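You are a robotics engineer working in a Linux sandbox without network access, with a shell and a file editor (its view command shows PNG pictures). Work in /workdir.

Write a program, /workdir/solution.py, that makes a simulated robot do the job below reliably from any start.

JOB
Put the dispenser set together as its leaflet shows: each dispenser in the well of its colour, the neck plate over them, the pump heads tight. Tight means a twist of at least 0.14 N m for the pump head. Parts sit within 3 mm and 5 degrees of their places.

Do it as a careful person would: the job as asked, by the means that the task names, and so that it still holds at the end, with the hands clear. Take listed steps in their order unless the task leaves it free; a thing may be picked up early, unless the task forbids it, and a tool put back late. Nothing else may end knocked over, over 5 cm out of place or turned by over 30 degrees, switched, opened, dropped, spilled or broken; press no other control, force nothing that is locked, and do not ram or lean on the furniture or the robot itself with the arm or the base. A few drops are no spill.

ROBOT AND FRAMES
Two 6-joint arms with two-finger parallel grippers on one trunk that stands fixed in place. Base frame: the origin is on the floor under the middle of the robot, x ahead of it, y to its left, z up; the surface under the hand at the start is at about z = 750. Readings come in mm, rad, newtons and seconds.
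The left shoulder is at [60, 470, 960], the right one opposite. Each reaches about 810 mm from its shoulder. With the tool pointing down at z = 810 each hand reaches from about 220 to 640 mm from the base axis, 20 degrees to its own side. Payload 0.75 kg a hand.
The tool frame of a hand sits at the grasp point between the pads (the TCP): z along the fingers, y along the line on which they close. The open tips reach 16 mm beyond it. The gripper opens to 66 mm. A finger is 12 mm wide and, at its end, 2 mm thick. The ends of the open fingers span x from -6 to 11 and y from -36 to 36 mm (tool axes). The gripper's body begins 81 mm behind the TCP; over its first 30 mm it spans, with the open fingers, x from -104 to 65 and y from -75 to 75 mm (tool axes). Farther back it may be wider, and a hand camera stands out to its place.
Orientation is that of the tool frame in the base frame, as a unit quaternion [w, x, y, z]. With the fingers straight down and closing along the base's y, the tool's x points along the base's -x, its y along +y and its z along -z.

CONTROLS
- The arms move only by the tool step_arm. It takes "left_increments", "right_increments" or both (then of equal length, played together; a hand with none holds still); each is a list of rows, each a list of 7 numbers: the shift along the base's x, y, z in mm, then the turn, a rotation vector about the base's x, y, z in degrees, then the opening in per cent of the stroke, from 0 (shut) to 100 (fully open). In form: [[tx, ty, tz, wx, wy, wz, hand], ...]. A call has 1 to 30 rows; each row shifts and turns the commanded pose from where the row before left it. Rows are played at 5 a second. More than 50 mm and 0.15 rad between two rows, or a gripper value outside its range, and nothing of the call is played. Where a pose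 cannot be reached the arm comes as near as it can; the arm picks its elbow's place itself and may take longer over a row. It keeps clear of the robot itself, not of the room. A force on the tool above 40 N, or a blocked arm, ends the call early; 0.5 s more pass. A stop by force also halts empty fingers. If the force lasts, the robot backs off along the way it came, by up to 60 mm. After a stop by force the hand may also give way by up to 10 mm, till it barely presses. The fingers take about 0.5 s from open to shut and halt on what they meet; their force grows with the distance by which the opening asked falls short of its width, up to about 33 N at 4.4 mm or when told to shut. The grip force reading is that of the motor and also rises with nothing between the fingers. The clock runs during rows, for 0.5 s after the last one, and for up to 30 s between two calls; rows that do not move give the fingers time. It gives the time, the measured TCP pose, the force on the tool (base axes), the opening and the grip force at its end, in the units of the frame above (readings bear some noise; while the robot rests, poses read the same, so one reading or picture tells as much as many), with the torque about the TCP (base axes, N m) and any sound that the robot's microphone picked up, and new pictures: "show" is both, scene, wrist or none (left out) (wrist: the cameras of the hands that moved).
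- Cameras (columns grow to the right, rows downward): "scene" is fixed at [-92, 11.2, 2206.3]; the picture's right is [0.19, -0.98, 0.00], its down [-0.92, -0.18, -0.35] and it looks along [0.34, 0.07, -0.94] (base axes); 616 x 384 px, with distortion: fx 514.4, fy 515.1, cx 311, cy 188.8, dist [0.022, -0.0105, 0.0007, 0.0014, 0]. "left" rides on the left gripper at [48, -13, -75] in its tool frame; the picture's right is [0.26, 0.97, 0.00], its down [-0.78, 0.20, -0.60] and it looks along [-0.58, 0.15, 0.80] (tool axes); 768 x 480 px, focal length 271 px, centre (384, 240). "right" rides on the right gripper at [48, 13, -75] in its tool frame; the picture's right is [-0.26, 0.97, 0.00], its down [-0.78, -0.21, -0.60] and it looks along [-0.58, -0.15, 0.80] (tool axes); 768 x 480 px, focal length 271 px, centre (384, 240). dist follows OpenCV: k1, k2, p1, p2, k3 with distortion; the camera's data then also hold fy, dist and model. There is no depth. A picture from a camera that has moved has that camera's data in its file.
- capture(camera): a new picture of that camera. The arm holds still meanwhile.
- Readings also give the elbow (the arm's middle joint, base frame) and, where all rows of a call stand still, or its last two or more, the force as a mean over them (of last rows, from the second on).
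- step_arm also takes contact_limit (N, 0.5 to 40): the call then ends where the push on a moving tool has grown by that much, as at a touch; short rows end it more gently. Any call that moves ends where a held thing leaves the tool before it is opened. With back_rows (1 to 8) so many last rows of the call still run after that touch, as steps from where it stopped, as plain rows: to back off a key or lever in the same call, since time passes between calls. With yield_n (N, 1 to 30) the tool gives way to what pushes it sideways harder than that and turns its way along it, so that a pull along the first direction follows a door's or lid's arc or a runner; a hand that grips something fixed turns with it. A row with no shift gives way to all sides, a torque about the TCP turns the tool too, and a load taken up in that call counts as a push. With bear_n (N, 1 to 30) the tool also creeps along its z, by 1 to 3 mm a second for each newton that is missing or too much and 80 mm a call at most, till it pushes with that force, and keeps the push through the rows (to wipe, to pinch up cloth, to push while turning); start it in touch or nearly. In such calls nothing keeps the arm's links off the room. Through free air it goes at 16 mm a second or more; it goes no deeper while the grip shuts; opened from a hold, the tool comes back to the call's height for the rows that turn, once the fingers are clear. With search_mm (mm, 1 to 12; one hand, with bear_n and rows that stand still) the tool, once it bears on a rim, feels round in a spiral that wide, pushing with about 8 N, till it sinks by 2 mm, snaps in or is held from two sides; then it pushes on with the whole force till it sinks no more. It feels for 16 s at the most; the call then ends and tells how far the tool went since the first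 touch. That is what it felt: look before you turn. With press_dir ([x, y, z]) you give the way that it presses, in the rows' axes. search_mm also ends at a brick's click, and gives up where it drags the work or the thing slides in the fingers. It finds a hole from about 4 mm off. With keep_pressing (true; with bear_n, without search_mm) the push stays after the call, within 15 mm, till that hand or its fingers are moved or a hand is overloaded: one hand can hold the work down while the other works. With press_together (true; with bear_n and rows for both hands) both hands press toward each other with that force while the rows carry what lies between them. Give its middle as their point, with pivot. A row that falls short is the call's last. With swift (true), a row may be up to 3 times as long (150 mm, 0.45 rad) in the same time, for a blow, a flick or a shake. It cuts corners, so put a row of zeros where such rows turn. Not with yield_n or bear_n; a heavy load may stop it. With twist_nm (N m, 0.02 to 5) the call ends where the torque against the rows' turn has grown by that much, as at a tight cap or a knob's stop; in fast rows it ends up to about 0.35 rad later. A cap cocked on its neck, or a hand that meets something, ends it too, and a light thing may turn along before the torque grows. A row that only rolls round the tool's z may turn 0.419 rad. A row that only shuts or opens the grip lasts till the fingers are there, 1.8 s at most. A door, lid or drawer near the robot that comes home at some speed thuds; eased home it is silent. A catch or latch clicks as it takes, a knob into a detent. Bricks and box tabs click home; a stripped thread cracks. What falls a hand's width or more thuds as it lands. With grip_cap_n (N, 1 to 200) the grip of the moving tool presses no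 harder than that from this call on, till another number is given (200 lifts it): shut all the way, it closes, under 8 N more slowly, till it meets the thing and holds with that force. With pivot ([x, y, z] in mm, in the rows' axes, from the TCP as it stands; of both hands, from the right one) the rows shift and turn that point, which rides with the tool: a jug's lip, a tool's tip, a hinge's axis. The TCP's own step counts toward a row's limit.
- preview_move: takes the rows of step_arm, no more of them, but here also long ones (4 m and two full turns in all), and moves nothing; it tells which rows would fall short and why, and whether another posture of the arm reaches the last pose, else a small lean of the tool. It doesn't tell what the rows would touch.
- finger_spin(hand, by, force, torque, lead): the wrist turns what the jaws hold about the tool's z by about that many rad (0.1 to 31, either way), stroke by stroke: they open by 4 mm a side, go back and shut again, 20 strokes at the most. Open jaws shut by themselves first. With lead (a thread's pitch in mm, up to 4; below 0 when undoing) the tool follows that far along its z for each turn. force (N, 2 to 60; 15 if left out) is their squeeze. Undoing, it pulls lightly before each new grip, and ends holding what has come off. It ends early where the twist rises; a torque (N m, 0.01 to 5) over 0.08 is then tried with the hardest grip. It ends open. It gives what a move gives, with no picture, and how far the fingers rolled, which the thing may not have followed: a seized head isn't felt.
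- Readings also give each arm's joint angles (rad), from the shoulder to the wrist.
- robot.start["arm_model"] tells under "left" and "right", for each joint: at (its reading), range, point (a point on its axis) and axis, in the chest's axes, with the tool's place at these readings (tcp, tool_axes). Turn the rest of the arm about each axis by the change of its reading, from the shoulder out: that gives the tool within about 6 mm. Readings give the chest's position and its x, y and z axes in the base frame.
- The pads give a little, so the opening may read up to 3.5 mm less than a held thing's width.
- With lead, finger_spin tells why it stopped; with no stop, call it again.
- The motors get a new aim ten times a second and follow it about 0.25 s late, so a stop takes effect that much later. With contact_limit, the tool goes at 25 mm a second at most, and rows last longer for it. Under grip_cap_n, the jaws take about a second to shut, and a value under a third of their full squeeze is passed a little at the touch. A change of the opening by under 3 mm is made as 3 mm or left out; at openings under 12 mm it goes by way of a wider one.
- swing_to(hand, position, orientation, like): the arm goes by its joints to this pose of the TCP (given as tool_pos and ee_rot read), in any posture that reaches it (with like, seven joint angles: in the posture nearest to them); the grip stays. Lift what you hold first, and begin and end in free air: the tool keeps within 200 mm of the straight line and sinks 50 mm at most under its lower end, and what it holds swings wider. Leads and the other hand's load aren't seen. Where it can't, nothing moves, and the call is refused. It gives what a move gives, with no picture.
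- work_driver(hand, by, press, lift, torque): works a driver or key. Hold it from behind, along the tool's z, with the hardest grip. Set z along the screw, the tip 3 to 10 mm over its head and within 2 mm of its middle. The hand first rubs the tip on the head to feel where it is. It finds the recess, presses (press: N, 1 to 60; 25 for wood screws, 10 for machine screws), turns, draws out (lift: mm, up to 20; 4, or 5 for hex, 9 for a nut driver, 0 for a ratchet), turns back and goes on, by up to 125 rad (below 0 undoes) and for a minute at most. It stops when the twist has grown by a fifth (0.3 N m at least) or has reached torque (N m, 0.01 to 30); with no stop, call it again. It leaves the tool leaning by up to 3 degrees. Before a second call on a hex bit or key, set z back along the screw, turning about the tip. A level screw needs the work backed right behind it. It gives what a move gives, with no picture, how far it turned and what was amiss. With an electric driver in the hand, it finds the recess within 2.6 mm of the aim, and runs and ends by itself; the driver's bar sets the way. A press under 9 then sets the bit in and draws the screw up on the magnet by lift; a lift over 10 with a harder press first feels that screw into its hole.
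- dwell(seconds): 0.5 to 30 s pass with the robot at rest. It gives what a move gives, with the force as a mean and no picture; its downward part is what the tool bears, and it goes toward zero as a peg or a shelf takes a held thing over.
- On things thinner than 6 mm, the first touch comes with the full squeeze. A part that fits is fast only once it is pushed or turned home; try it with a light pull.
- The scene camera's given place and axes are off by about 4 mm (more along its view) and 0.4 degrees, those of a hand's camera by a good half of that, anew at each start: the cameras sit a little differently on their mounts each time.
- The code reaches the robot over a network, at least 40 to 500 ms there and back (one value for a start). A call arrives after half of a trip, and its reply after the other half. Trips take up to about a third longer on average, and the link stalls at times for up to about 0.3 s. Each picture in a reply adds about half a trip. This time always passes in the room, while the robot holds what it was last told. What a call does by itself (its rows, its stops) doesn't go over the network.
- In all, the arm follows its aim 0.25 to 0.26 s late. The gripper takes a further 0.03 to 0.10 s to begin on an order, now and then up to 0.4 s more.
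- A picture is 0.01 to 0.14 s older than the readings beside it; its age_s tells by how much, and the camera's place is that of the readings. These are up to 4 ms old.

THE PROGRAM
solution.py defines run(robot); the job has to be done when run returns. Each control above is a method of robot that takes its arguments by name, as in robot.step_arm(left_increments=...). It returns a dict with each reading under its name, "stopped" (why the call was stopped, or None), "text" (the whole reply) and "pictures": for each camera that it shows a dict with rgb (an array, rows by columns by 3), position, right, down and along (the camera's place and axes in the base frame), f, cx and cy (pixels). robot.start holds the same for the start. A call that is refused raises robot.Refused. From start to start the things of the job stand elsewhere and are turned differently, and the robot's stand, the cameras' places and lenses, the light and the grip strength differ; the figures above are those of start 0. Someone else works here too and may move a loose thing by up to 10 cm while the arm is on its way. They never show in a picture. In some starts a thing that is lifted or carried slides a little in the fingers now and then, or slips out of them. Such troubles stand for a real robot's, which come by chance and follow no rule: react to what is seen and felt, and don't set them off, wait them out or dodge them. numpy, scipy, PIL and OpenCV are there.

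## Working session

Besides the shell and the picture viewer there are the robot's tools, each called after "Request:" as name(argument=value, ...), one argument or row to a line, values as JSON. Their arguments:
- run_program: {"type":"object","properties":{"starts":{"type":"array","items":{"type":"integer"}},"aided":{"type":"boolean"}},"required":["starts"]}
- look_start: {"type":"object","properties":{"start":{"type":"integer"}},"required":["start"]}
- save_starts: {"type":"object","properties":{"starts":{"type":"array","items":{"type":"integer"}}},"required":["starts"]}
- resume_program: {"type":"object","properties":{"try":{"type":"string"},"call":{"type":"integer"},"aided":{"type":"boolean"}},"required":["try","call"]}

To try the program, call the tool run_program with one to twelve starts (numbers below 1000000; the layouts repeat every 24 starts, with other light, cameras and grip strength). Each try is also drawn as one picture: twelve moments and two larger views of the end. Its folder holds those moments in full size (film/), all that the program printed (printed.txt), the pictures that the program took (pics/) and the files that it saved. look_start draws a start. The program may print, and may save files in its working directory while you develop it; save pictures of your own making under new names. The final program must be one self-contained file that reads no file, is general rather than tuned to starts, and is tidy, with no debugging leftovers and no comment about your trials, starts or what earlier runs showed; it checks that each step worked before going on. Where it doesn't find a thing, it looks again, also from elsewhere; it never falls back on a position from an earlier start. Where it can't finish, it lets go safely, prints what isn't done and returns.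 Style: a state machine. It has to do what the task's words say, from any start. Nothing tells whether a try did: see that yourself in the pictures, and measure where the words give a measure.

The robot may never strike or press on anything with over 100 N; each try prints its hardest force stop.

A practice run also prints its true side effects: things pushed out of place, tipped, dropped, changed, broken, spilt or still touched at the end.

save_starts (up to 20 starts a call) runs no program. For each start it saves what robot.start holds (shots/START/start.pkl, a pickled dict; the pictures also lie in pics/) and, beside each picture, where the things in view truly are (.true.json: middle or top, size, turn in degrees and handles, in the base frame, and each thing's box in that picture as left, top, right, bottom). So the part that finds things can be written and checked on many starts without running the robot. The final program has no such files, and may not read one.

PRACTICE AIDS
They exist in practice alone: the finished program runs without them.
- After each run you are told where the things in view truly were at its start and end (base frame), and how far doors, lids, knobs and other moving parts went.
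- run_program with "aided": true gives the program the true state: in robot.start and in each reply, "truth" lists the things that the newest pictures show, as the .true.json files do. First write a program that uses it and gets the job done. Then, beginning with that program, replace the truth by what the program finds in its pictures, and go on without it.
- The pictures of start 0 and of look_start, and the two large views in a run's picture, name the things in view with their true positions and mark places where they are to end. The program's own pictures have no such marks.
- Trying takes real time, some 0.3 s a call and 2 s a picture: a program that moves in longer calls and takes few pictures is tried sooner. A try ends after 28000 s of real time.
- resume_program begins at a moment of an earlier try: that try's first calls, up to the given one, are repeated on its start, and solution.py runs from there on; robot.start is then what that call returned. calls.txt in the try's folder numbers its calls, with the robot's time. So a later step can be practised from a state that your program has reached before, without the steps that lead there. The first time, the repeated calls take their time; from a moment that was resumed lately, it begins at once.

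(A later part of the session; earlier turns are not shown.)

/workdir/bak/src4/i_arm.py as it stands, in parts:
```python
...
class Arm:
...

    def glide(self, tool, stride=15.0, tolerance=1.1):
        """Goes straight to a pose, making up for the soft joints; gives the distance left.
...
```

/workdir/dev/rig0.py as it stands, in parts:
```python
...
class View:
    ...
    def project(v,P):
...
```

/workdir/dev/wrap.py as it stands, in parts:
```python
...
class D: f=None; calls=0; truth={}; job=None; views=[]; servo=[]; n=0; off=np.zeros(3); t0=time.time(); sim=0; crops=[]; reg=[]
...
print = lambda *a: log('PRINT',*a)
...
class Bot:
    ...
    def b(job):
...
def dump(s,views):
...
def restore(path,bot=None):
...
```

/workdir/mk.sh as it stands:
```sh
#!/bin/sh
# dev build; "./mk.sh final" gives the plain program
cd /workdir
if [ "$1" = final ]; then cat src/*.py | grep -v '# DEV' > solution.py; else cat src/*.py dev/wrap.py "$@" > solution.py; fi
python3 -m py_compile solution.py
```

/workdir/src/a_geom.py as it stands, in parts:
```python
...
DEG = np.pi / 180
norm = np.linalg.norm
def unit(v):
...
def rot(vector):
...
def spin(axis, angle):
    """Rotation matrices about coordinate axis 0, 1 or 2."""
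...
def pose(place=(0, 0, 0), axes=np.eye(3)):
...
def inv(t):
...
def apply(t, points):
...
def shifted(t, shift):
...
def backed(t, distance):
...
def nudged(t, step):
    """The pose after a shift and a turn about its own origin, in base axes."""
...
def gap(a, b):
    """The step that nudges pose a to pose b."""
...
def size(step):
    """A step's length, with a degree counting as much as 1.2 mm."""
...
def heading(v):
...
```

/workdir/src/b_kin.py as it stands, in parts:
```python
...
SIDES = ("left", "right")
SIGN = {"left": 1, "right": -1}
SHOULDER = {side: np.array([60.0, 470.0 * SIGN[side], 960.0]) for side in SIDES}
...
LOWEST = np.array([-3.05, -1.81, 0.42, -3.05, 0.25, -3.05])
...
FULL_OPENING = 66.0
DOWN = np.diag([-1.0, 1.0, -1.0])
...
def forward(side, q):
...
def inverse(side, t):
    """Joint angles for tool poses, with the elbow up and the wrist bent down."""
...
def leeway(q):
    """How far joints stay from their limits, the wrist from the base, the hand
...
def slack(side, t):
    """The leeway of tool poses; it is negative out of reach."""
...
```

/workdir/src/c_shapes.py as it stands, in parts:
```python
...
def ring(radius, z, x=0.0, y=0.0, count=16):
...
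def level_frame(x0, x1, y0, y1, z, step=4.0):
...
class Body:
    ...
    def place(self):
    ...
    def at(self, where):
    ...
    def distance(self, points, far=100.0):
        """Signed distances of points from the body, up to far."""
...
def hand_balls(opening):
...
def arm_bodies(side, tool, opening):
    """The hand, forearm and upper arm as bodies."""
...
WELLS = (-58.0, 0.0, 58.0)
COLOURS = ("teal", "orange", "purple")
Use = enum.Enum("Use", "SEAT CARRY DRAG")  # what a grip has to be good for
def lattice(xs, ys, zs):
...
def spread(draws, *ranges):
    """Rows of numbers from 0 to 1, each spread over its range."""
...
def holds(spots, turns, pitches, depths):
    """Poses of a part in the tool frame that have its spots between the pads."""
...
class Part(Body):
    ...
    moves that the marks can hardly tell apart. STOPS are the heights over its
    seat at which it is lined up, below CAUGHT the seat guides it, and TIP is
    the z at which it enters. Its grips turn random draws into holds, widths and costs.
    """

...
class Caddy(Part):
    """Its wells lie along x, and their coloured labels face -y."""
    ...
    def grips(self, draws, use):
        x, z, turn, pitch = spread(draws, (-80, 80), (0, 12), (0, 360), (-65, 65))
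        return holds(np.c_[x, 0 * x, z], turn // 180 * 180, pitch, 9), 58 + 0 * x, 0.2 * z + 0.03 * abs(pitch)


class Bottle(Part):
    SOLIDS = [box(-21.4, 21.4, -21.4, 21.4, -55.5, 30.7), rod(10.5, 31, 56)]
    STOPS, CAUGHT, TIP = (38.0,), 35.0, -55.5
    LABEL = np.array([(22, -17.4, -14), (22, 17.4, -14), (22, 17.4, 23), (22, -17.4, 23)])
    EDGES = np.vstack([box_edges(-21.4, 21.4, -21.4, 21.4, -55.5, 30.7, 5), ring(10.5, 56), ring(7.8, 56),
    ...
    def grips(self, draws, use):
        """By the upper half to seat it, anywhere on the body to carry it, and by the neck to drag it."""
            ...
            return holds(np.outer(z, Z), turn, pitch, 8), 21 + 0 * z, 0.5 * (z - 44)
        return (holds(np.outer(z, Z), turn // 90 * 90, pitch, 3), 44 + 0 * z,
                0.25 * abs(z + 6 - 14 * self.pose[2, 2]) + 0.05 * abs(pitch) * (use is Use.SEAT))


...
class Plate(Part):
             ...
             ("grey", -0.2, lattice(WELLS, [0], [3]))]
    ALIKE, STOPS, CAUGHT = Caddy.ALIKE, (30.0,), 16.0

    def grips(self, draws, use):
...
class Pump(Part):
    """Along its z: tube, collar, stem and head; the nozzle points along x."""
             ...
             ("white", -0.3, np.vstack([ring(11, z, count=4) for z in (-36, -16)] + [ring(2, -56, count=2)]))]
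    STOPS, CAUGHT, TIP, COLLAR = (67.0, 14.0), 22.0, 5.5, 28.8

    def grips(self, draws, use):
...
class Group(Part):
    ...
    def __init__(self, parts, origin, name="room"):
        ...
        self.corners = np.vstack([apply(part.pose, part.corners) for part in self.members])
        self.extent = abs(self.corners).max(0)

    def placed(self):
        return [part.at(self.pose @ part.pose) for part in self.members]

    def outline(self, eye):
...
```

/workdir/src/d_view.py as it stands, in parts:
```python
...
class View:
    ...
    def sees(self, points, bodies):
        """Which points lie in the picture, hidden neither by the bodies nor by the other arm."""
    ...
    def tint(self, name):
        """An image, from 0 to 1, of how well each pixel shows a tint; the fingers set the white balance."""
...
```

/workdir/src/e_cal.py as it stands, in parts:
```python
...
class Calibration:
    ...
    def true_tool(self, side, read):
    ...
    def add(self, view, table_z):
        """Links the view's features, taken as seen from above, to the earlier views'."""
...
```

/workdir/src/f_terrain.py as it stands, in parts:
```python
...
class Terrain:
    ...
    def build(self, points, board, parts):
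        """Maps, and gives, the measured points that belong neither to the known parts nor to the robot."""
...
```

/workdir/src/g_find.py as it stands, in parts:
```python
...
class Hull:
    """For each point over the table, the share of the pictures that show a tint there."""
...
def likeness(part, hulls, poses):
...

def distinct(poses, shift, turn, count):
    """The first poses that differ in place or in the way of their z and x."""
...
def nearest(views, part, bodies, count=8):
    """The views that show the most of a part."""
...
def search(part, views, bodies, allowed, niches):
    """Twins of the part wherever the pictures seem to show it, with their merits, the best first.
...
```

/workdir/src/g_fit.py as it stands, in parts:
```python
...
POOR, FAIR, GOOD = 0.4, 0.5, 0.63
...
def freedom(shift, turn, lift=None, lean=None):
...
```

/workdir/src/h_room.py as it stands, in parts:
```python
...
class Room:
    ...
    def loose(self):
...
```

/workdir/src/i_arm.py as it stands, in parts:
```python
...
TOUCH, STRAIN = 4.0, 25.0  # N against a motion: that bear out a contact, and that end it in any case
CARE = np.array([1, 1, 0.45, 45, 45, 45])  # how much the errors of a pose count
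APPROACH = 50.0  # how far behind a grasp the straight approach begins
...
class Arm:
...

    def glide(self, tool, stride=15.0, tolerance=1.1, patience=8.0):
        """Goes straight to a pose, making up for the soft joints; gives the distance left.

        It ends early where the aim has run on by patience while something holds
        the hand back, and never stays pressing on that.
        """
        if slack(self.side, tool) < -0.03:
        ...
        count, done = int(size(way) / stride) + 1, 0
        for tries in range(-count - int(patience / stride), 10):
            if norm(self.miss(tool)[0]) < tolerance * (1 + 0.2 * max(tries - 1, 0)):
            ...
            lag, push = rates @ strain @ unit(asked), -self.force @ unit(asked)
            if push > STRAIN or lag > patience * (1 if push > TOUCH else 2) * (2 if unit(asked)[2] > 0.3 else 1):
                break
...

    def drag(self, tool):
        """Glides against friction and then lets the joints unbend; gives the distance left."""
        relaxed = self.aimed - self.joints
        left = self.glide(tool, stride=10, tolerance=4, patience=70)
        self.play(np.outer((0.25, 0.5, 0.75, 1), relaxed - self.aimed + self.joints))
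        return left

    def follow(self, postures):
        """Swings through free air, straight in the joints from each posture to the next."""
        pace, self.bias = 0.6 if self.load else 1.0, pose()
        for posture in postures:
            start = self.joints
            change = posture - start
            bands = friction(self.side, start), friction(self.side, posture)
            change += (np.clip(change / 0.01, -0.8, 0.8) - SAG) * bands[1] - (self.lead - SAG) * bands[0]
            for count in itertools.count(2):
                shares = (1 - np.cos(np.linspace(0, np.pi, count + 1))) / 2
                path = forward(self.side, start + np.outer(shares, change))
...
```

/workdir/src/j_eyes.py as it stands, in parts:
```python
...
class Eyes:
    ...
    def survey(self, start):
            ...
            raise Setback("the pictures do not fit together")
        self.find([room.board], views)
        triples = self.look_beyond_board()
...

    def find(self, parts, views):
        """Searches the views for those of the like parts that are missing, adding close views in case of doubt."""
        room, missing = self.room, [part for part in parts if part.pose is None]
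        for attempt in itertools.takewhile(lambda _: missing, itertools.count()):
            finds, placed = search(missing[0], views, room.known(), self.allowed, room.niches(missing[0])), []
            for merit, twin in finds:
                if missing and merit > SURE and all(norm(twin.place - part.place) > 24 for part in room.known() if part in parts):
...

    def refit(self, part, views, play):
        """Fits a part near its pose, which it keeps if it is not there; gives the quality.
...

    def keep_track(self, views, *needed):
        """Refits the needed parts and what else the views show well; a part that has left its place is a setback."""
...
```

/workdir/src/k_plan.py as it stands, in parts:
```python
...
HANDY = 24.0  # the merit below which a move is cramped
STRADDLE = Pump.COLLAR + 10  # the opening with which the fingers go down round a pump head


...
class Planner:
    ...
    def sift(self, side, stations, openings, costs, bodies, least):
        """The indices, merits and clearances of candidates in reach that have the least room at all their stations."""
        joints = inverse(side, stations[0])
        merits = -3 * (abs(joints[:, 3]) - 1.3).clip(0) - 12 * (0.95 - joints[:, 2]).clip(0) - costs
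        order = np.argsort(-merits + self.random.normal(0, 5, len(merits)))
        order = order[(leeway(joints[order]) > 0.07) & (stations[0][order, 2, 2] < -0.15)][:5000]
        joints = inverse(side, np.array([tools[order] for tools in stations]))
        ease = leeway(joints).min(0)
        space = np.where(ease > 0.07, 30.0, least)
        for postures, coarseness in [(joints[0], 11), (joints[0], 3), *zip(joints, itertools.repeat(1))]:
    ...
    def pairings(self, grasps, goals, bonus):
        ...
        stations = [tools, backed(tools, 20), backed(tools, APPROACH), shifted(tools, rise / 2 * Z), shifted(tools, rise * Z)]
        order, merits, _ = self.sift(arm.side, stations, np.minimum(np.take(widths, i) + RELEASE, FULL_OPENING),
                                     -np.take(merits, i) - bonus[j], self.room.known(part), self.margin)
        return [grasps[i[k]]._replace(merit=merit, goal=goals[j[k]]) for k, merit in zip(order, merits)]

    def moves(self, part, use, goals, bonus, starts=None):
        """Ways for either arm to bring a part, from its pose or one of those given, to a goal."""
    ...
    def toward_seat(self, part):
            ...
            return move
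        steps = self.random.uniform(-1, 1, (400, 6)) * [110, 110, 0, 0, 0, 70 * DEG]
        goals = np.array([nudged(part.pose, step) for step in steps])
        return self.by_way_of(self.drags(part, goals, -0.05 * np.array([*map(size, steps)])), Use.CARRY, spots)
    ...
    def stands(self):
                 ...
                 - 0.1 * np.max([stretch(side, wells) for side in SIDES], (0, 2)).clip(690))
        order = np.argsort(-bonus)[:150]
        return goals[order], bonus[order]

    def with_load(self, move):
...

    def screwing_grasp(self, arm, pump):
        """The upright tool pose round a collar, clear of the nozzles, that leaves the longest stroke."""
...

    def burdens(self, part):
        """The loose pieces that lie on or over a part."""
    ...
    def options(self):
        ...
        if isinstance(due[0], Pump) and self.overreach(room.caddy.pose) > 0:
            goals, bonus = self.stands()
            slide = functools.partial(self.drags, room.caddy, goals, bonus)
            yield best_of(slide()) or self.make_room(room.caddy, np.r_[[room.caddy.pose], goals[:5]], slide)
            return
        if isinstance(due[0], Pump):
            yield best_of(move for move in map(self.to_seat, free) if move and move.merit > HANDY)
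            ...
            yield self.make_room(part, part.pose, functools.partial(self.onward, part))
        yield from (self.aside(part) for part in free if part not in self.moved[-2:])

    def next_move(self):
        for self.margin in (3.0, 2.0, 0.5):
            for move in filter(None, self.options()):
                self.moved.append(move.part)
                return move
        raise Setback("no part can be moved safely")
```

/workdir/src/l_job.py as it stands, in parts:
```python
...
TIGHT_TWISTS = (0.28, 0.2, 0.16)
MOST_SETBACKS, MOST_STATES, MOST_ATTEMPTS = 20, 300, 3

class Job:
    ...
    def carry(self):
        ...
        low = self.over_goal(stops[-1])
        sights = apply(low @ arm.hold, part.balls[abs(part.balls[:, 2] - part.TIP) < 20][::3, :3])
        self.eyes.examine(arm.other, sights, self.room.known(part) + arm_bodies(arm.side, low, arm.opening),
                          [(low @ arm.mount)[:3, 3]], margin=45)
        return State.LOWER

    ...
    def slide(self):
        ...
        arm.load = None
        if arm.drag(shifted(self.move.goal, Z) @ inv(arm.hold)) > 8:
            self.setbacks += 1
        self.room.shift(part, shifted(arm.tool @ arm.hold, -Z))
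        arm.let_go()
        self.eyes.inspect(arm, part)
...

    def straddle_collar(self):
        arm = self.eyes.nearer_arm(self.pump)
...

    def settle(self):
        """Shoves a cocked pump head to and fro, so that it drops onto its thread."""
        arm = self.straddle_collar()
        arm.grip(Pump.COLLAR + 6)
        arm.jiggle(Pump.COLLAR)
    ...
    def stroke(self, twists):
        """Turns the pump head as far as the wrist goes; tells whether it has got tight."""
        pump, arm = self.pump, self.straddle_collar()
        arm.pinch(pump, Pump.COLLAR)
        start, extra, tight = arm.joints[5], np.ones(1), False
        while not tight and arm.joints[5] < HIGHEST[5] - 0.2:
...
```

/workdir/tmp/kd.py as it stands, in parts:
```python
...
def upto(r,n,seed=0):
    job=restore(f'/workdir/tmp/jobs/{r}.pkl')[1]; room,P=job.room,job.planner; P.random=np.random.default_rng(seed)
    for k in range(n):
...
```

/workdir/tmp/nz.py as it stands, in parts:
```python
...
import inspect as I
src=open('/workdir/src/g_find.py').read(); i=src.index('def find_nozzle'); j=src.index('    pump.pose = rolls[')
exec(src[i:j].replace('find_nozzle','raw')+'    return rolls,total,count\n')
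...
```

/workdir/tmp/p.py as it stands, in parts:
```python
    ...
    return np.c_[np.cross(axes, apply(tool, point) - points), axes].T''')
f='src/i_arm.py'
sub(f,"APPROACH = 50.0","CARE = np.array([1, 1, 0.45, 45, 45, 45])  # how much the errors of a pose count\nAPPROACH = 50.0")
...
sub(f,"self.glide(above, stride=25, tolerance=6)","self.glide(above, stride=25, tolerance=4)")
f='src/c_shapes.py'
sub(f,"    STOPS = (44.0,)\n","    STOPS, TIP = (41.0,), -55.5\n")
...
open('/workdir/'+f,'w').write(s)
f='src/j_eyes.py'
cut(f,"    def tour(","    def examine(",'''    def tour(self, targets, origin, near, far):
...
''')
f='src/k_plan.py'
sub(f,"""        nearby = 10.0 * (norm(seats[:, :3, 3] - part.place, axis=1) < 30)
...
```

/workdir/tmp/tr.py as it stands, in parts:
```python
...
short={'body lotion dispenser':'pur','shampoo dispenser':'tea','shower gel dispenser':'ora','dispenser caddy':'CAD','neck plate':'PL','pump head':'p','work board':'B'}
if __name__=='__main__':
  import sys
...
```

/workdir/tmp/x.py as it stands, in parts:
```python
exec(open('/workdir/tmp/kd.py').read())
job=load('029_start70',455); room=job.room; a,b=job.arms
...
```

```bash
cd /workdir
cat > tmp/e.py <<'E'
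exec(open('/workdir/tmp/ed.py').read())
f='src/c_shapes.py'
sub(f,'''    seat at which it is lined up, below CAUGHT the seat guides it, and TIP is
    the z at which it enters. Its grips turn random draws into holds, widths and costs.
''','''    seat at which it is lined up, below CAUGHT the seat guides it, TIP is the z
    at which it enters, and RIM marks the seat's mouth round the seated part.
    Its grips turn random draws into holds, widths and costs.
''')
sub(f,'''        x, z, turn, pitch = spread(draws, (-80, 80), (0, 12), (0, 360), (-65, 65))
        return holds(np.c_[x, 0 * x, z], turn // 180 * 180, pitch, 9), 58 + 0 * x, 0.2 * z + 0.03 * abs(pitch)
''','''        """By one end, which can then be raised a little."""
        x, z, turn, pitch = spread(draws, (-25, 25), (0, 12), (0, 360), (-65, 65))
        return (holds(np.c_[x + np.copysign(55, x), 0 * x, z], turn // 180 * 180, pitch, 9), 58 + 0 * x,
                0.2 * z + 0.03 * abs(pitch) - 0.1 * abs(x))
''')
sub(f,'''    STOPS, CAUGHT, TIP = (38.0,), 35.0, -55.5
''','''    STOPS, CAUGHT, TIP, RIM = (38.0,), 35.0, -55.5, level_frame(-24, 24, -24, 24, -20, 16)[:, :3]
''')
sub(f,'''    ALIKE, STOPS, CAUGHT = Caddy.ALIKE, (30.0,), 16.0
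''','''    ALIKE, STOPS, CAUGHT, RIM = Caddy.ALIKE, (30.0,), 16.0, lattice(WELLS, (-9, 0, 9), [22])
''')
sub(f,'''    STOPS, CAUGHT, TIP, COLLAR = (67.0, 14.0), 22.0, 5.5, 28.8
''','''    STOPS, CAUGHT, TIP, RIM = (67.0, 14.0), 22.0, 5.5, ring(13, 15)[:, :3]
    COLLAR, HEAD = 28.8, 17.6
''')
sub(f,'''        self.extent = abs(self.corners).max(0)

    def placed''','''        self.extent = abs(self.corners).max(0)
        self.marks = [(tint, weight, apply(part.pose, points[:, :3]))
                      for part in self.members for tint, weight, points in part.marks]

    def placed''')
f='src/g_find.py'
sub(f,'''def distinct(poses''','''def shoves(part, views, bodies):
    """Poses at which the pictures seem to show a part that has been shoved over the table."""
    hulls = {tint: Hull(views, tint, bodies) for tint in {mark[0] for mark in part.marks}}
    steps = np.random.default_rng(0).uniform(-1, 1, (40000, 3)) * [120, 120, 45 * DEG]
    poses = pose(part.place + steps * [1, 1, 0], spin(2, steps[:, 2]) @ part.pose[:3, :3])
    return distinct(poses[np.argsort(-likeness(part, hulls, poses))[:2000]], 6, np.pi, 20)


def distinct(poses''')
f='src/j_eyes.py'
sub(f,'''    def find(self, parts, views):
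        """Searches the views for those of the like parts that are missing, adding close views in case of doubt."""
''','''    def find(self, parts, views, last):
        """Searches the views for those of the like parts that are missing, adding close views in case of doubt."""
''')
sub(f,'''            finds, placed = search(missing[0], views, room.known(), self.allowed, room.niches(missing[0])), []
''','''            niches = room.niches(missing[0]) + [last[part] for part in missing if part in last]
            finds, placed = search(missing[0], views, room.known(), self.allowed, niches), []
''')
sub(f,"self.find([room.board], views)","self.find([room.board], views, {})")
cut(f,'    def refit(self','    def keep_track','''    def refit(self, part, views, play, widely=False):
        """Fits a part near its pose, which it keeps if it is not there; gives the quality.

        The caddy is fitted together with what it holds, and stays level.
        """
        room, poses, shape, others = self.room, [part.pose], part, self.room.known(part)
        if part is room.caddy:
            shape, play = room.assembly(), play * [1, 1, 0.2, 0.05, 0.05, 0.7]
            others = room.known(*shape.parts)
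            poses += [*shoves(shape, views, others)] if widely else []
        elif room.on_neck(part):
            seat = room.seat(part)
            poses += [seat, backed(seat, 5)] + [seat @ pose(7.5 * Z, rot(10 * DEG * axis)) for axis in ring(1, 0, count=6)[:, :3]]
        elif part in room.pieces and room.caddy.pose is not None and norm(gap(room.seat(part), part.pose)[:2]) < 10:
            poses.append(room.seat(part))
        elif isinstance(part, Pump) and play[0, 0] > 3:
            poses += [shifted(part.pose, rolled * np.cross(part.pose[:3, 2], Z)) for rolled in (-16, -8, 8, 16)]
        views = nearest(views, shape, others)
        quality, where = best_fit(shape, poses, views, others, play)
        if POOR < quality < GOOD and part in room.loose() and abs(where[2, np.argmax(part.extent)]) < 0.5:
            slid = shifted(where, np.outer((0, -30, -20, -10, 10, 20, 30), where[:3, np.argmax(part.extent)]))
            quality, where = best_fit(part, slid, views, others, play)
        if quality > FAIR:
            room.shift(part, where)
            if part in room.bottles and room.sits(part):
                part.pose = room.seat(part)
        return quality

    def take_stock(self, views):
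        """Finds every part: where it last was if it surely is there, else wherever it shows best."""
        room, last = self.room, {}
        self.refit(room.board, views, freedom(5, 1.5, 1, 0.2))
        for part in room.known(room.board, *room.covered()):
            if self.refit(part, views, freedom(4, 4)) < GOOD:
                views += self.look_at(part)
                if self.refit(part, views, freedom(5, 4), widely=True) < (FAIR if part is room.caddy else GOOD):
                    last[part], part.pose = part.pose, None
        for bottle in room.bottles:
            self.find([bottle], views, last)
        if room.caddy.pose is None:
            self.find([room.caddy], views, last)
            self.read_labels(views)
        self.find([room.plate], views, last)
        self.find(room.pumps, views, last)
        self.cloud = room.terrain.build(self.cloud, room.board, room.known())
        room.surveyed, room.unsure = True, False

    def read_labels(self, views):
        """Tells each bottle its well by the colours of the caddy's labels, if need be from close by."""
        room, caddy = self.room, self.room.caddy
        labels = np.vstack([lattice(x + np.arange(-18, 19, 6), [-30.5], (-2, 10)) for x in WELLS])
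        ways = [caddy.pose, caddy.pose @ pose(axes=spin(2, np.pi))]

        def readings(where):
            points, total, count = apply(where, labels), np.zeros((3, 3)), np.full((3, 1), 2.0)
            for view in nearest(views, caddy, [], 20):
                if unit(view.eye - caddy.place) @ where[:3, 1] < -0.3:
                    seen = view.sees(points, room.known(caddy)).reshape(3, -1, 1)
                    tints = view.pick(np.dstack([view.tint(colour) for colour in COLOURS]), view.project(points))
                    total += (tints.reshape(3, -1, 3) * seen).sum(1)
                    count += seen.sum(1)
            return [(np.sort((total / count)[order, range(3)])[1:].prod(), order, where)
                    for order in itertools.permutations(range(3))]

        for side in [None, *sorted(ways, key=lambda where: where[0, 1])]:
            for arm in self.arms if side is not None else []:
                arm.other.park()
                views += self.examine(arm, apply(side, labels), room.known(), count=2)
            merit, order, caddy.pose = max(readings(ways[0]) + readings(ways[1]), key=lambda reading: reading[0])
            self.label_merit = merit, order  # DEV
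            if merit > 0.05:
                for bottle, index in zip(room.bottles, order):
                    bottle.well = WELLS[index]
                return
        caddy.pose = None
        raise Setback("the caddy's labels could not be read")

''')
f='src/i_arm.py'
cut(f,'    def drag(self','    def follow','''    def drag(self, tool):
        """Draws something straight along against friction and then lets the joints unbend; gives the distance left."""
        start, relaxed, way = self.tool, self.aimed - self.joints, gap(self.tool, tool)
        count, done = int(size(way) / 10) + 1, 0
        for _ in range(count + 20):
            ahead = nudged(start, way * (done + 1) / count)
            ahead[2, 3] = tool[2, 3]
            change = inverse(self.side, ahead) - self.joints
            self.play(self.take_up(change) + np.outer((0.3, 0.7, 1), change))
            done += norm(gap(self.tool, ahead)[:3]) < 7
            bend = self.aimed - self.joints - relaxed
            if done == count or norm(self.force[:2]) > STRAIN or abs(bend[0]) > 0.15:
                break
        self.play(np.outer(np.linspace(0, -1, 9)[1:], bend))
        return norm(gap(self.tool, tool)[:2])

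''')
sub(f,'''        """Goes straight to a pose, making up for the soft joints; gives the distance left.

        It ends early where the aim has run on by patience while something holds
        the hand back, and never stays pressing on that.
''','''        """Goes straight to a pose, making up for the soft joints; gives the distance left.

        It ends early where the aim has run on while something holds the hand
        back, and never stays pressing on that.
''')
sub(f,"tolerance=1.1, patience=8.0):","tolerance=1.1):")
sub(f,"int(patience / stride)","int(PATIENCE / stride)")
sub(f,"lag > patience *","lag > PATIENCE *")
sub(f,"CARE = np","PATIENCE = 8.0  # how far the aim may run on ahead of a hand that is held back\nCARE = np")
f='src/l_job.py'
sub(f,'''        sights = apply(low @ arm.hold, part.balls[abs(part.balls[:, 2] - part.TIP) < 20][::3, :3])
        self.eyes.examine(arm.other, sights, self.room.known(part) + arm_bodies(arm.side, low, arm.opening),
                          [(low @ arm.mount)[:3, 3]], margin=45)
''','''        screens = [*self.room.known(), *arm_bodies(arm.side, low, arm.opening)]
        self.eyes.examine(arm.other, apply(self.move.goal, part.RIM), screens, [(low @ arm.mount)[:3, 3]], margin=45)
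''')
sub(f,'''        if arm.drag(shifted(self.move.goal, Z) @ inv(arm.hold)) > 8:
            self.setbacks += 1
        self.room.shift(part, shifted(arm.tool @ arm.hold, -Z))
''','''        if arm.drag(shifted(self.move.goal, 3 * Z) @ inv(arm.hold)) > 12:
            self.setbacks += 1
        where = arm.tool @ arm.hold
        self.room.shift(part, shifted(where, (part.pose - where)[2, 3] * Z))
''')
cut(f,'    def straddle_collar','    def settle','''    def straddle(self, width):
        """Brings the fingers down on both sides of the pump head's collar or of its top."""
        arm = self.eyes.nearer_arm(self.pump)
        tool = self.planner.straddle(arm, self.pump, width)
        arm.asked_opening = width + RELEASE
        arm.travel(backed(tool, 45))
        self.eyes.confirm(self.pump, arm.look())
        if arm.glide(tool, tolerance=0.9) > 5:
            raise Setback("the hand did not get round the pump head")
        return arm

''')
sub(f,'''        arm = self.straddle_collar()
        arm.grip''','''        arm = self.straddle(Pump.COLLAR)
        arm.grip''')
sub(f,'''        """Turns the pump head as far as the wrist goes; tells whether it has got tight."""
        pump, arm = self.pump, self.straddle_collar()
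        arm.pinch(pump, Pump.COLLAR)
''','''        """Turns the pump head by its top, clear of the other nozzles, as far as the wrist goes; tells if it got tight."""
        pump, arm = self.pump, self.straddle(Pump.HEAD)
        arm.pinch(pump, Pump.HEAD)
''')
sub(f,"MOST_SETBACKS, MOST_STATES, MOST_ATTEMPTS = 20, 300, 3","MOST_SETBACKS, MOST_STATES, MOST_ATTEMPTS = 25, 350, 3")
f='src/k_plan.py'
sub(f,"STRADDLE = Pump.COLLAR + 10  # the opening with which the fingers go down round a pump head\n","")
cut(f,'    def screwing_grasp','    def burdens','''    def straddle(self, arm, pump, width):
        """The upright tool pose round a pump head's collar or top, clear of the nozzles, with the longest stroke."""
        room = self.room
        turns = heading(pump.pose[:3, 0]) + np.add.outer((0, 180), (-10, 0, 10)).ravel() * DEG
        level = (25 if width == Pump.COLLAR else 46) + np.clip(room.offset(pump)[2], -THREAD_LENGTH, 6)
        tools = pose(apply(room.seat(pump), level * Z), spin(2, turns) @ DOWN)
        rolls = inverse(arm.side, tools)[:, 5]
        space = room.space(tools, hand_balls(width + RELEASE), [other for other in room.pumps if other is not pump])
        return tools[np.argmin(np.where(rolls > LOWEST[5] + 0.12, rolls - space.clip(None, 3), np.inf))]

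''')
sub(f,'''        order, merits, _ = self.sift(arm.side, stations, np.minimum(np.take(widths, i) + RELEASE, FULL_OPENING),
                                     -np.take(merits, i) - bonus[j], self.room.known(part), self.margin)
''','''        costs = -np.take(merits, i) - bonus[j]
        if use is Use.DRAG:
            costs += self.drag_costs(arm.side, part, tools, goals[j], np.array(holds)[i])
        order, merits, _ = self.sift(arm.side, stations, np.minimum(np.take(widths, i) + RELEASE, FULL_OPENING),
                                     costs, self.room.known(part), self.margin)
''')
sub(f,'''    def moves(self, part''','''    def drag_costs(self, side, part, tools, goals, holds):
        """A drag is best made by the leading end, and without turning the arm's soft base."""
        starts = part.pose @ inv(holds)
        leading = np.sum(unit(starts[:, :2, 3] - part.place[:2]) * unit((goals - part.pose)[:, :2, 3]), 1)
        return 150 * abs(inverse(side, tools) - inverse(side, starts))[:, 0] - 6 * leading

    def moves(self, part''')
sub(f,'''        steps = self.random.uniform(-1, 1, (400, 6)) * [110, 110, 0, 0, 0, 70 * DEG]
''','''        steps = self.random.uniform(-1, 1, (900, 6)) * [110, 110, 0, 0, 0, 70 * DEG]
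        steps[:, :2] *= self.random.uniform(0.2, 1, (900, 1))
''')
sub(f,'''        order = np.argsort(-bonus)[:150]
        return goals[order], bonus[order]
''','''        order = np.argsort(-bonus + self.random.normal(0, 4, len(bonus)))[:300]
        return goals[order], bonus[order]

    def restand(self, pumps):
        """The slide of the set, out of a few unlike ones, that leaves the most pump heads a way to their seats."""
        room, caddy, tried = self.room, self.room.caddy, []
        moves = self.drags(caddy, *self.stands())
        while moves and len(tried) < 6 and all(ways < len(pumps) for ways, _ in tried):
            move = best_of(moves)
            moves = [other for other in moves if size(gap(other.goal, move.goal)) > 30]
            room.shift(caddy, move.goal)
            tried.append((sum(self.onward(pump) is not None for pump in pumps), move))
            room.shift(caddy, move.origin)
        return max(tried, key=lambda item: item[0], default=(0, None))
''')
sub(f,'''            goals, bonus = self.stands()
            slide = functools.partial(self.drags, room.caddy, goals, bonus)
            yield best_of(slide()) or self.make_room(room.caddy, np.r_[[room.caddy.pose], goals[:5]], slide)
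            return
''','''            yield self.restand(free)[1]
            goals, bonus = self.stands()
            yield self.make_room(room.caddy, np.r_[[room.caddy.pose], goals[:5]], lambda: self.drags(room.caddy, goals, bonus))
            return
''')
sub(f,'''        yield from (self.aside(part) for part in free if part not in self.moved[-2:])
''','''        yield from (self.aside(part) for part in free if part not in self.moved[-2:])
        if self.margin < 3 and isinstance(due[0], Pump):
            ways, move = self.restand(free)
            yield move if ways else None
        if self.margin < 1:
            yield from map(self.aside, free)
''')
sub(f,"for self.margin in (3.0, 2.0, 0.5):","for self.margin in (3.0, 2.0, 0.5, -1.0):")
E
python3 tmp/e.py && ./mk.sh && cat > tmp/ks.py <<'E'
exec(open('/workdir/tmp/kd.py').read())
import pickle
def start(r,seed):
    job=restore(f'/workdir/tmp/jobs/{r}.pkl')[1]; room,P=job.room,job.planner; R=P.random=np.random.default_rng(seed); P.moved=[]
    if seed>=100:   # another layout: shift everything, then shove some things
        M=pose(room.board.place+R.uniform(-1,1,3)*[25,40,0],spin(2,R.uniform(-3,3)*DEG))@pose(-room.board.place)
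        for p in room.parts: p.pose=M@p.pose
        room.terrain.build(apply(M,job.eyes.cloud),room.board,[])
        for p in R.permutation(room.pieces)[:3]:
            for _ in range(30):
                w=nudged(p.pose,R.uniform(-1,1,6)*[60,60,0,0,0,.5]); h=[room.height(apply(t,p.corners)).min() for t in (w,p.pose)]
                if abs(h[0]-h[1])<1 and abs(h[1])<3 and room.space(shifted(w,3*Z)[None],p.balls,room.known(p),True)[0]>8: p.pose=w; break
    return job,room,P,R
if __name__=='__main__':
 for r in sys.argv[2:] or range(24):
  if not os.path.exists(f'/workdir/tmp/jobs/{r}.pkl'): continue
  for seed in map(int,sys.argv[1].split(',')):
    job,room,P,R=start(r,seed); out=[]; t=time.time()
    for k in range(24):
        if not room.loose(): break
        try: m=P.next_move()
        except Setback: out.append('STUCK '+room.loose()[0].name[:3]); room.terrain.field=None; pickle.dump(('choose',job,D.off,0),open(f'/workdir/tmp/jobs/s{r}_{seed}.pkl','wb')); break
        out.append(f"{m.arm.side[0]}:{m.part.name[:3]}{'' if m.use is Use.SEAT else '~' if m.use is Use.DRAG else '>' if m.goal[2,2]>.5 else '_'}{'!' if P.margin<1 else ''}")
        if m.part is room.caddy: a,b=(inverse(m.arm.side,t@inv(m.hold)) for t in (m.origin,m.goal)); out[-1]+=f'{norm((m.goal-m.origin)[:3,3]):.0f}/{abs(a-b)[0]*570:.0f}'
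        room.shift(m.part,m.goal if m.use is Use.SEAT else nudged(m.goal,R.normal(size=6)*[4,4,0,0,0,(5 if isinstance(m.part,Pump) else 2)*DEG]))
    print(f'{r}/{seed} {time.time()-t:.0f}s',' '.join(out).replace('pum','P').replace('nec','N').replace('tea','t').replace('ora','o').replace('pur','p').replace('cad','C').replace(':',''),flush=True)
E
timeout 570 tmp/ks.sh 0 16 22 20 1 15 19 6 11 
```

```text
16/0 23s lp lo lt lP_ lN lP_ lC~96/24 lP rP_ rP lP_ lP
22/0 44s lo> lp lo lt lP_ lN lP rP_ lP lC~28/9 lC~31/2 lC~49/13 lP
20/0 15s lp lo STUCK t
1/0 15s lp lo lt rN rC~111/55 lP rP rP_ lP
15/0 20s lt lo lp lP_ lP_ lP_ lN lC~84/4 lP lP lP_ lP
19/0 22s lp lo lt lN lC~51/6 rP rP_ rP rP_ lP
6/0 40s lp lo lt~ lt~ lt_ lt lP_ rN lC~85/11 lP rP_ rP lP_ lP
11/0 36s lp lo lt~ lt~ lt_ lt lP_ lN lC~24/10 lP rP_ lP lP_ lP
```

```bash
cd /workdir && cat > tmp/x.py <<'E'
__name__='x'
exec(open('/workdir/tmp/bf.py').read())
job,room,P=upto('s20_0',0); part=room.bottles[0]
print(part.pose, room.height(apply(part.pose,part.corners)).min())
steps = P.random.uniform(-1, 1, (900, 6)) * [110, 110, 0, 0, 0, 70 * DEG]; steps[:, :2] *= P.random.uniform(0.2, 1, (900, 1))
goals = np.array([nudged(part.pose, step) for step in steps])
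ways = np.array([P.swept(part, goal) for goal in goals])
space = room.space(shifted(ways, 12 * Z), part.balls[::2], room.known(part), grazing=True)
ground = room.height(apply(ways, part.corners)).min(-1)
a=(space > np.linspace(-3, 12, 11)).all(1); b=(ground > ground[:, :1].clip(None, 0) - 1.5).all(1)
print(a.sum(),b.sum(),(a&b).sum(),ground[0,0],space[0,0])
g=P.grasps(job.arms[0],part,part.pose[None],Use.DRAG); print(len(g))
M=P.drags(part,goals,np.zeros(900)); print(len(M))
G={m.goal.tobytes():m.goal for m in M}; print(len(G))
S=np.array([gap(part.pose,t)*[1,1,1,1,1,1/DEG] for t in G.values()])[:,[0,1,5]]; print(np.percentile(S,[0,10,50,90,100],axis=0))
for t in (-60,-40,-20,20,40,57):
  for d in ((0,0),(0,30),(-20,20)):
    w=nudged(part.pose,np.r_[d,0,0,0,t*DEG]); print(t,d,len(P.grasps(job.arms[0],part,w[None],Use.CARRY)),end='; ')
  print()
E
python3 tmp/x.py
```

```text
[[ -0.   -0.5   0.8 619.7]
 [  0.    0.8   0.5 145.9]
 [ -1.    0.   -0.  771.2]
 [  0.    0.    0.    1. ]] -5.154496131920041
710 898 710 -5.154496131920041 59.09314727783203
0
0
0Traceback (most recent call last):
  File "/workdir/tmp/x.py", line 15, in <module>
    S=np.array([gap(part.pose,t)*[1,1,1,1,1,1/DEG] for t in G.values()])[:,[0,1,5]]; print(np.percentile(S,[0,10,50,90,100],axis=0))
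      ~~~~~~~~~~~~~~~~~~~~~~~~~~~~~~~~~~~~~~~~~~~~~~~~~~~~~~~~~~~~~~~~~~^^^^^^^^^^^
IndexError: too many indices for array: array is 1-dimensional, but 2 were indexed
```

```bash
cd /workdir && cat > tmp/x.py <<'E'
__name__='x'
exec(open('/workdir/tmp/bf.py').read())
job,room,P=upto('s20_0',0); p=room.bottles[0]
np.set_printoptions(precision=2)
h,w,c=p.grips(P.random.random((7,60000)),Use.CARRY); t=p.pose@inv(h); t=t[t[:,2,2]<-.15]
s=slack('left',t); k=np.argsort(-s)[:4]
for i in k: print(t[i,:3,3],t[i,:3,2],inverse('left',t[i]),s[i],slack('left',backed(t[i],50)),slack('left',shifted(t[i],45*Z)), room.space(t[i][None],hand_balls(53),room.known(p),True))
print(SHOULDER)
E
python3 tmp/x.py
```

```text
[579.89 120.82 775.94] [ 0.53  0.34 -0.77] [-0.79  1.19  0.67  0.72  1.22 -1.58] 0.02921498643376208 0.1354044256743716 0.10933634371189349 [-12.31]
[575.33 118.02 771.76] [ 0.49  0.32 -0.81] [-0.79  1.19  0.66  0.66  1.22  1.59] 0.029052038442480166 0.13612306003183638 0.1078427015227661 [-17.58]
[575.48 118.11 771.68] [ 0.51  0.33 -0.8 ] [-0.79  1.19  0.67  0.68  1.22  1.57] 0.028855248511299836 0.13547463144274952 0.10892925051719593 [-18.35]
[575.35 118.03 771.6 ] [ 0.52  0.34 -0.79] [-0.79  1.19  0.67  0.7   1.22  1.56] 0.028807253383816622 0.13482776909097982 0.11000488739395187 [-18.07]
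{'left': array([ 60., 470., 960.]), 'right': array([  60., -470.,  960.])}
```

```bash
cd /workdir && cat > tmp/x.py <<'E'
__name__='x'
exec(open('/workdir/tmp/bf.py').read())
np.set_printoptions(precision=2)
for nm in ('s20_0','20'):
  job,room,P=upto(nm,0); p=room.bottles[0]
  h,w,c=p.grips(P.random.random((7,200000)),Use.CARRY); t=p.pose@inv(h); t=t[t[:,2,2]<-.15]
  s=slack('left',t)
  for lim in (.02,0,-.02):
    T=t[s>lim]; sp=room.arm_space('left',inverse('left',T),hand_balls(53),room.known(p),True); i=sp.argmax()
    print(nm,lim,len(T),(sp>3).sum(),sp.max().round(1),T[i,:3,3],T[i,:3,2],inverse('left',T[i]))
import pickle
print([ (j['range']) for j in pickle.load(open(glob.glob('/workdir/shots/*/start.pkl')[0],'rb'))['arm_model']['left']['joints']] if 1 else 0)
E
python3 tmp/x.py 2>&1 | tail -9
```

```text
s20_0 -0.02 2833 0 3.0 [583.61 123.16 775.65] [ 0.38  0.25 -0.89] [-0.72  1.23  0.5   0.47  1.31 -1.38]
20 0.02 267 0 -12.5 [581.65 121.93 775.83] [ 0.46  0.3  -0.83] [-0.76  1.2   0.61  0.6   1.25 -1.49]
20 0 1364 0 -7.0 [584.07 123.45 775.74] [ 0.42  0.27 -0.87] [-0.74  1.22  0.55  0.53  1.27 -1.43]
20 -0.02 2833 0 -2.3 [595.89 130.88 775.77] [ 0.46  0.3  -0.83] [-0.73  1.24  0.53  0.59  1.26 -1.44]
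Traceback (most recent call last):
  File "/workdir/tmp/x.py", line 12, in <module>
    print([ (j['range']) for j in pickle.load(open(glob.glob('/workdir/shots/*/start.pkl')[0],'rb'))['arm_model']['left']['joints']] if 1 else 0)
                                  ~~~~~~~~~~~~~~~~~~~~~~~~~~~~~~~~~~~~~~~~~~~~~~~~~~~~~~~~~~~~~~~~~~~~~~~~~~~~~~~~~~~~~~~^^^^^^^^^^
KeyError: 'joints'
```

```bash
cd /workdir && cat > tmp/x.py <<'E'
__name__='x'
exec(open('/workdir/tmp/bf.py').read())
np.set_printoptions(precision=2)
import pickle
am=pickle.load(open(glob.glob('/workdir/shots/*/start.pkl')[0],'rb'))['arm_model']['left']
print([[j['range'] for j in v] for k,v in am.items() if isinstance(v,list) and isinstance(v[0],dict)] or am.keys())
job,room,P=upto('s20_0',0); p=room.bottles[0]
h,w,c=p.grips(P.random.random((7,200000)),Use.CARRY); t=p.pose@inv(h); t=t[t[:,2,2]<-.15]
s=slack('left',t); T=t[s>.0]; B=hand_balls(53); sp=room.arm_space('left',inverse('left',T),B,room.known(p),True); i=sp.argmax(); t=T[i]
pts=apply(t,B[:,:3]); print('h',(room.height(pts)-B[:,3]).min(),'terr',(room.terrain.distance(pts)-B[:,3]).min(),[(b.name,(b.distance(pts)-B[:,3]).min().round()) for b in room.known(p)], B[(room.terrain.distance(pts)-B[:,3]).argmin()], pts[room.height(pts).argmin()], inv(room.board.pose)@np.r_[pts[room.height(pts).argmin()],1])
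E
python3 tmp/x.py 2>&1 | tail -9
```

```text
dict_keys(['at', 'range', 'point', 'axis', 'slides', 'tcp', 'tool_axes'])
h 3.140015333860731 terr 3.0 [('work board', np.float64(4.0)), ('caddy', np.float64(1.0)), ('orange dispenser', np.float64(26.0)), ('purple dispenser', np.float64(50.0)), ('neck plate', np.float64(50.0)), ('pump head', np.float64(50.0)), ('pump head', np.float64(50.0)), ('pump head', np.float64(50.0))] [ -20.  -75. -100.    3.] [565.37 145.62 757.74] [-154.31  123.79    2.35    1.  ]
```

```bash
cd /workdir && sed -n 1,45p src/e_cal.py; cat > tmp/x.py <<'E'
exec(open('/workdir/tmp/kd.py').read())
np.set_printoptions(precision=3)
import pickle
print(np.array(pickle.load(open(glob.glob('/workdir/shots/*/start.pkl')[0],'rb'))['arm_model']['left']['range']).T)
O=[]
for r in (12,13,14,15,16,18,19,20,21,22,6,11):
    job=restore(f'/workdir/tmp/jobs/{r}.pkl')[1]; c=job.eyes.calibration
    for s in SIDES:
        q=np.array([-.7*SIGN[s],1.1,.7,.3,1.2,0]); O.append(inverse(s,c.true_tool(s,forward(s,q)))-q)
print(np.min(O,0),np.max(O,0))
E
python3 tmp/x.py 2>&1 | tail -9
```

```text
# ------------------------------------------------------------- calibration


class Calibration:
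    """Finds each arm's joint zero errors and its camera's seat on the hand.

    Features that several hand pictures share are adjusted together with these
    twelve numbers per arm, so that all pictures agree on one room.
    """

    PRIOR = np.tile(np.r_[[0.015] * 3, [0.05] * 3, 2.5, 2.5, 4.0, [0.004] * 3], 2)

    def __init__(self):
        self.errors = np.zeros(24)
        self.views, self.features, self.links = [], [], []
        self.doubt = np.inf

    def of(self, side):
        return self.errors.reshape(2, 12)[SIDES.index(side)]

    def true_tool(self, side, read):
        return forward(side, inverse(side, read) + self.of(side)[:6])

    def true_mount(self, side, mount):
        return nudged(mount, self.of(side)[6:])

    def add(self, view, table_z):
        """Links the view's features, taken as seen from above, to the earlier views'."""
        corner, grain = np.array([60.0, -650.0]), 1.25
        ground = np.stack(np.meshgrid(corner[0] + grain * np.arange(720),
                                      corner[1] + grain * np.arange(1120), [table_z]), -1)[:, :, 0]
        colours, seen = view.sample(ground)
        if not seen.any():
            return
        grey = cv2.cvtColor(colours, cv2.COLOR_RGB2GRAY)
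        grey = np.clip(110 * (grey / np.median(grey[seen])) ** 0.7, 0, 255).astype(np.uint8)
        sift = cv2.SIFT_create(1500, contrastThreshold=0.008, edgeThreshold=12)
        keys = sift.detect(grey, cv2.erode(seen.astype(np.uint8), np.ones((13, 13))))
        keys = {k.pt: cv2.KeyPoint(*k.pt, k.size, 0, k.response, k.octave) for k in keys}
        if len(keys) < 30:
            return
        keys, codes = sift.compute(grey, list(keys.values()))
        places = corner + grain * (np.array([k.pt for k in keys]) - 0.25)
        spots = (view.project(np.c_[places, np.full(len(keys), table_z)]) - view.centre) / view.f
        codes = np.sqrt(codes / codes.sum(1, keepdims=True))
[[-3.054 -1.815  0.     0.035 -3.054 -1.833 -3.054]
 [ 3.054  1.222  0.     3.107  3.054  2.199  3.054]]
[-0.023 -0.01  -0.016 -0.082 -0.059 -0.079] [0.041 0.01  0.01  0.092 0.068 0.053]
```

```bash
cd /workdir && cat > tmp/x.py <<'E'
__name__='x'
exec(open('/workdir/tmp/bf.py').read())
np.set_printoptions(precision=2)
job,room,P=upto('s20_0',0); p=room.bottles[0]
h,w,c=p.grips(P.random.random((7,100000)),Use.DRAG); t=p.pose@inv(h); k=(t[:,2,2]<-.15)&(slack('left',t)>.07); t,h=t[k],h[k]
B=hand_balls(21); sq=(p.at(pose()).distance(apply(inv(h),B[:,:3]))-2*B[:,3].clip(0,4)).min(1); print(len(t),(sq>-.5).sum()); t=t[sq>-.5]
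B=hand_balls(30); sp=room.arm_space('left',inverse('left',t),B,room.known(p),True)
for i in np.argsort(-sp)[[0,5,50]]:
  pts=apply(t[i],B[:,:3]); d=room.terrain.distance(pts)-B[:,3]; print(sp[i],t[i,:3,2],'h',(room.height(pts)-B[:,3]).min(),'terr',d.min(),B[d.argmin()],pts[d.argmin()],[round(room.arm_space('left',inverse('left',x)[None],B,room.known(p),True)[0]) for x in (backed(t[i],15),backed(t[i],50),shifted(t[i],45*Z))])
im=plan_view(room); cv2.imwrite('/workdir/tmp/m.jpg',im)
E
python3 tmp/x.py 2>&1 | tail -9; ls runs/005_start20/ runs/005_start20/pics 2>/dev/null | head -20 | tr '\n' ' '; ls shots | tr '\n' ' '
```

```text
6411 2565
-3.0 [ 0.33 -0.27 -0.9 ] h 9.09027556632077 terr -3.0 [ -35.   60. -100.    3.] [629.05 271.03 848.5 ] [-3, -3, -3]
-3.0 [ 0.42 -0.25 -0.87] h 8.284916328517625 terr -3.0 [ -35.   60. -100.    3.] [618.59 269.12 845.54] [-3, -3, -3]
-5.909183502197266 [ 0.43 -0.27 -0.86] h 8.089025767304065 terr -5.909183502197266 [   0.    0. -130.   50.] [606.33 211.93 890.75] [-3, -3, -3]
runs/005_start20/: ba.pkl calls.txt err.pkl film.png printed.txt solution.py 0 1 10 11 12 13 14 15 16 17 18 19 2 20 21 22 23 3 4 5 6 7 8 9 
```

```bash
cd /workdir && ls shots/20/pics; python3 -c "
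import cv2,numpy as np
a=cv2.imread('shots/20/pics/000_scene.png'); a=cv2.resize(a[20:280,100:560],None,fx=2.4,fy=2.4,interpolation=cv2.INTER_CUBIC)
b=cv2.imread('tmp/m.jpg'); b=cv2.resize(b,(1104,613))[:400]
cv2.imwrite('tmp/m2.png',np.vstack([(255*(a/255.)**.7).astype('u1'),b]))"
```

```text
000_left.json
000_left.png
000_left.true.json
000_right.json
000_right.png
000_right.true.json
000_scene.json
000_scene.png
000_scene.true.json
```

View /workdir/tmp/m2.png

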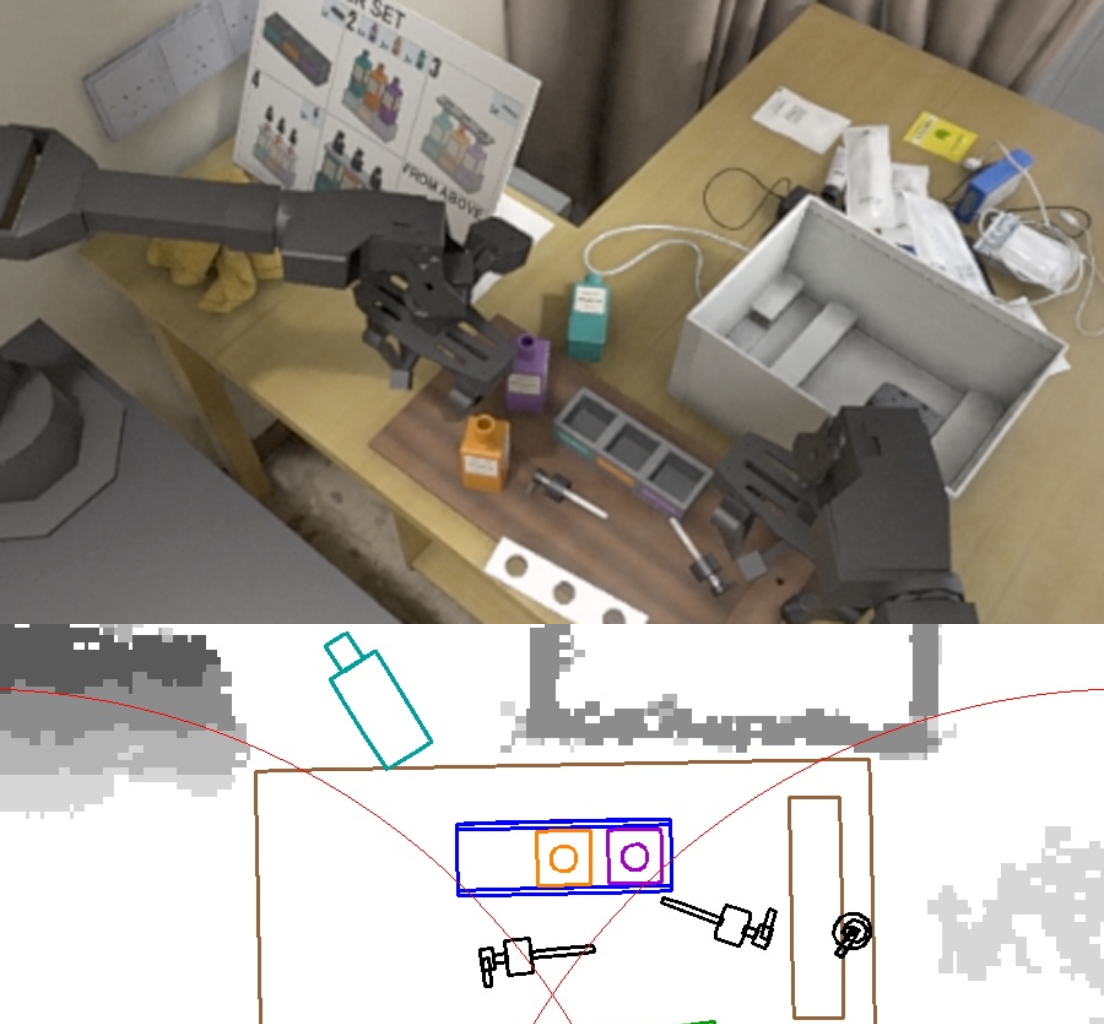

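```bash
cd /workdir && cat > tmp/e.py <<'E'
exec(open('/workdir/tmp/ed.py').read())
f='src/c_shapes.py'
sub(f,'''        return (holds(np.outer(z, Z), turn // 90 * 90, pitch, 3), 44 + 0 * z,
                0.25 * abs(z + 6 - 14 * self.pose[2, 2]) + 0.05 * abs(pitch) * (use is Use.SEAT))
''','''        turn, shallow = turn // 90 * 90, (30 * draws[4] - 15).clip(0) * (use is Use.CARRY)
        spots = np.outer(z, Z) + np.copysign(shallow, way)[:, None] * spin(2, turn * DEG)[..., 0]
        return (holds(spots, turn, pitch, 3 + 0.45 * shallow), 44 + 0 * z,
                0.25 * abs(z + 6 - 14 * self.pose[2, 2]) + 0.05 * abs(pitch) * (use is Use.SEAT) + shallow)
''')
f='src/k_plan.py'
sub(f,"        joints = inverse(side, stations[0])\n","        joints, least_ease = inverse(side, stations[0]), 0.07 if self.margin > 2 else 0.04\n")
sub(f,"(leeway(joints[order]) > 0.07)","(leeway(joints[order]) > least_ease)")
sub(f,"np.where(ease > 0.07,","np.where(ease > least_ease,")
sub(f,"if self.margin < 3 and isinstance(due[0], Pump):","if self.margin < 3:")
sub(f,'''    def restand(self, pumps):
        """The slide of the set, out of a few unlike ones, that leaves the most pump heads a way to their seats."""''','''    def restand(self, parts):
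        """Of a few unlike slides of the set, the one that leaves the most parts a way on, after their count."""''')
sub(f,"ways < len(pumps)","ways < len(parts)")
sub(f,"self.onward(pump) is not None for pump in pumps","self.onward(part) is not None for part in parts")
E
python3 tmp/e.py && ./mk.sh && timeout 570 tmp/ks.sh 0,1 20 22 10 6 11 2 4 8
```

```text
20/0 25s lp lo lt_! lt rN lC~155/189 lP rP rP_ rP
20/1 25s lp lo lt_ lt rN lP_ lC~163/13 rP rP_ rP lP
22/0 28s lo> lp lo lt lP_ lN lP rP_ rP lC~53/6 lP_ lP
22/1 21s lo_ lo lp lt lP_ lN lP rP_ lP lC~76/0 lP
10/0 19s lt~ lt_ rt lp lo lP_ lN lP lP_ lP rP_ lP
10/1 18s lt~ lt_ lt lp lo lP_ rN lP lP_ lP rP_ lP
6/0 39s lp lo lt~ lt~ lt~ lt_ lt lP_ rN lC~66/1 rP rP_ rP lP_ lP
6/1 39s lp lo lt~! lt~ lt_ lt lP_ rN lC~79/6 lP lP rP_ rP
11/0 38s lp lo lt~ lt_ lt lP_ lN lC~45/8 lP rP_ lP rP_ lP
11/1 27s lt_ rt lp lo lP_ lN lC~28/2 lP_ lP rP_ lP lP_ lP
2/0 9s lp lo lt lN lP rP lP_ lP
2/1 10s lp lo lt lN rP lP lP_ lP
4/0 13s lt lp lo lP_ rN lP rP_ lP lP_ lP
4/1 14s lt lp lo lP_ lN lP lP_ lP rP_ rP
8/0 28s rp lt lo_ lo> lo rN lP_ lC~86/0 rP lP rP_ rP
8/1 22s rp lt lo_ lo> lo rN lC~144/117 rP rP rP_ lP
```

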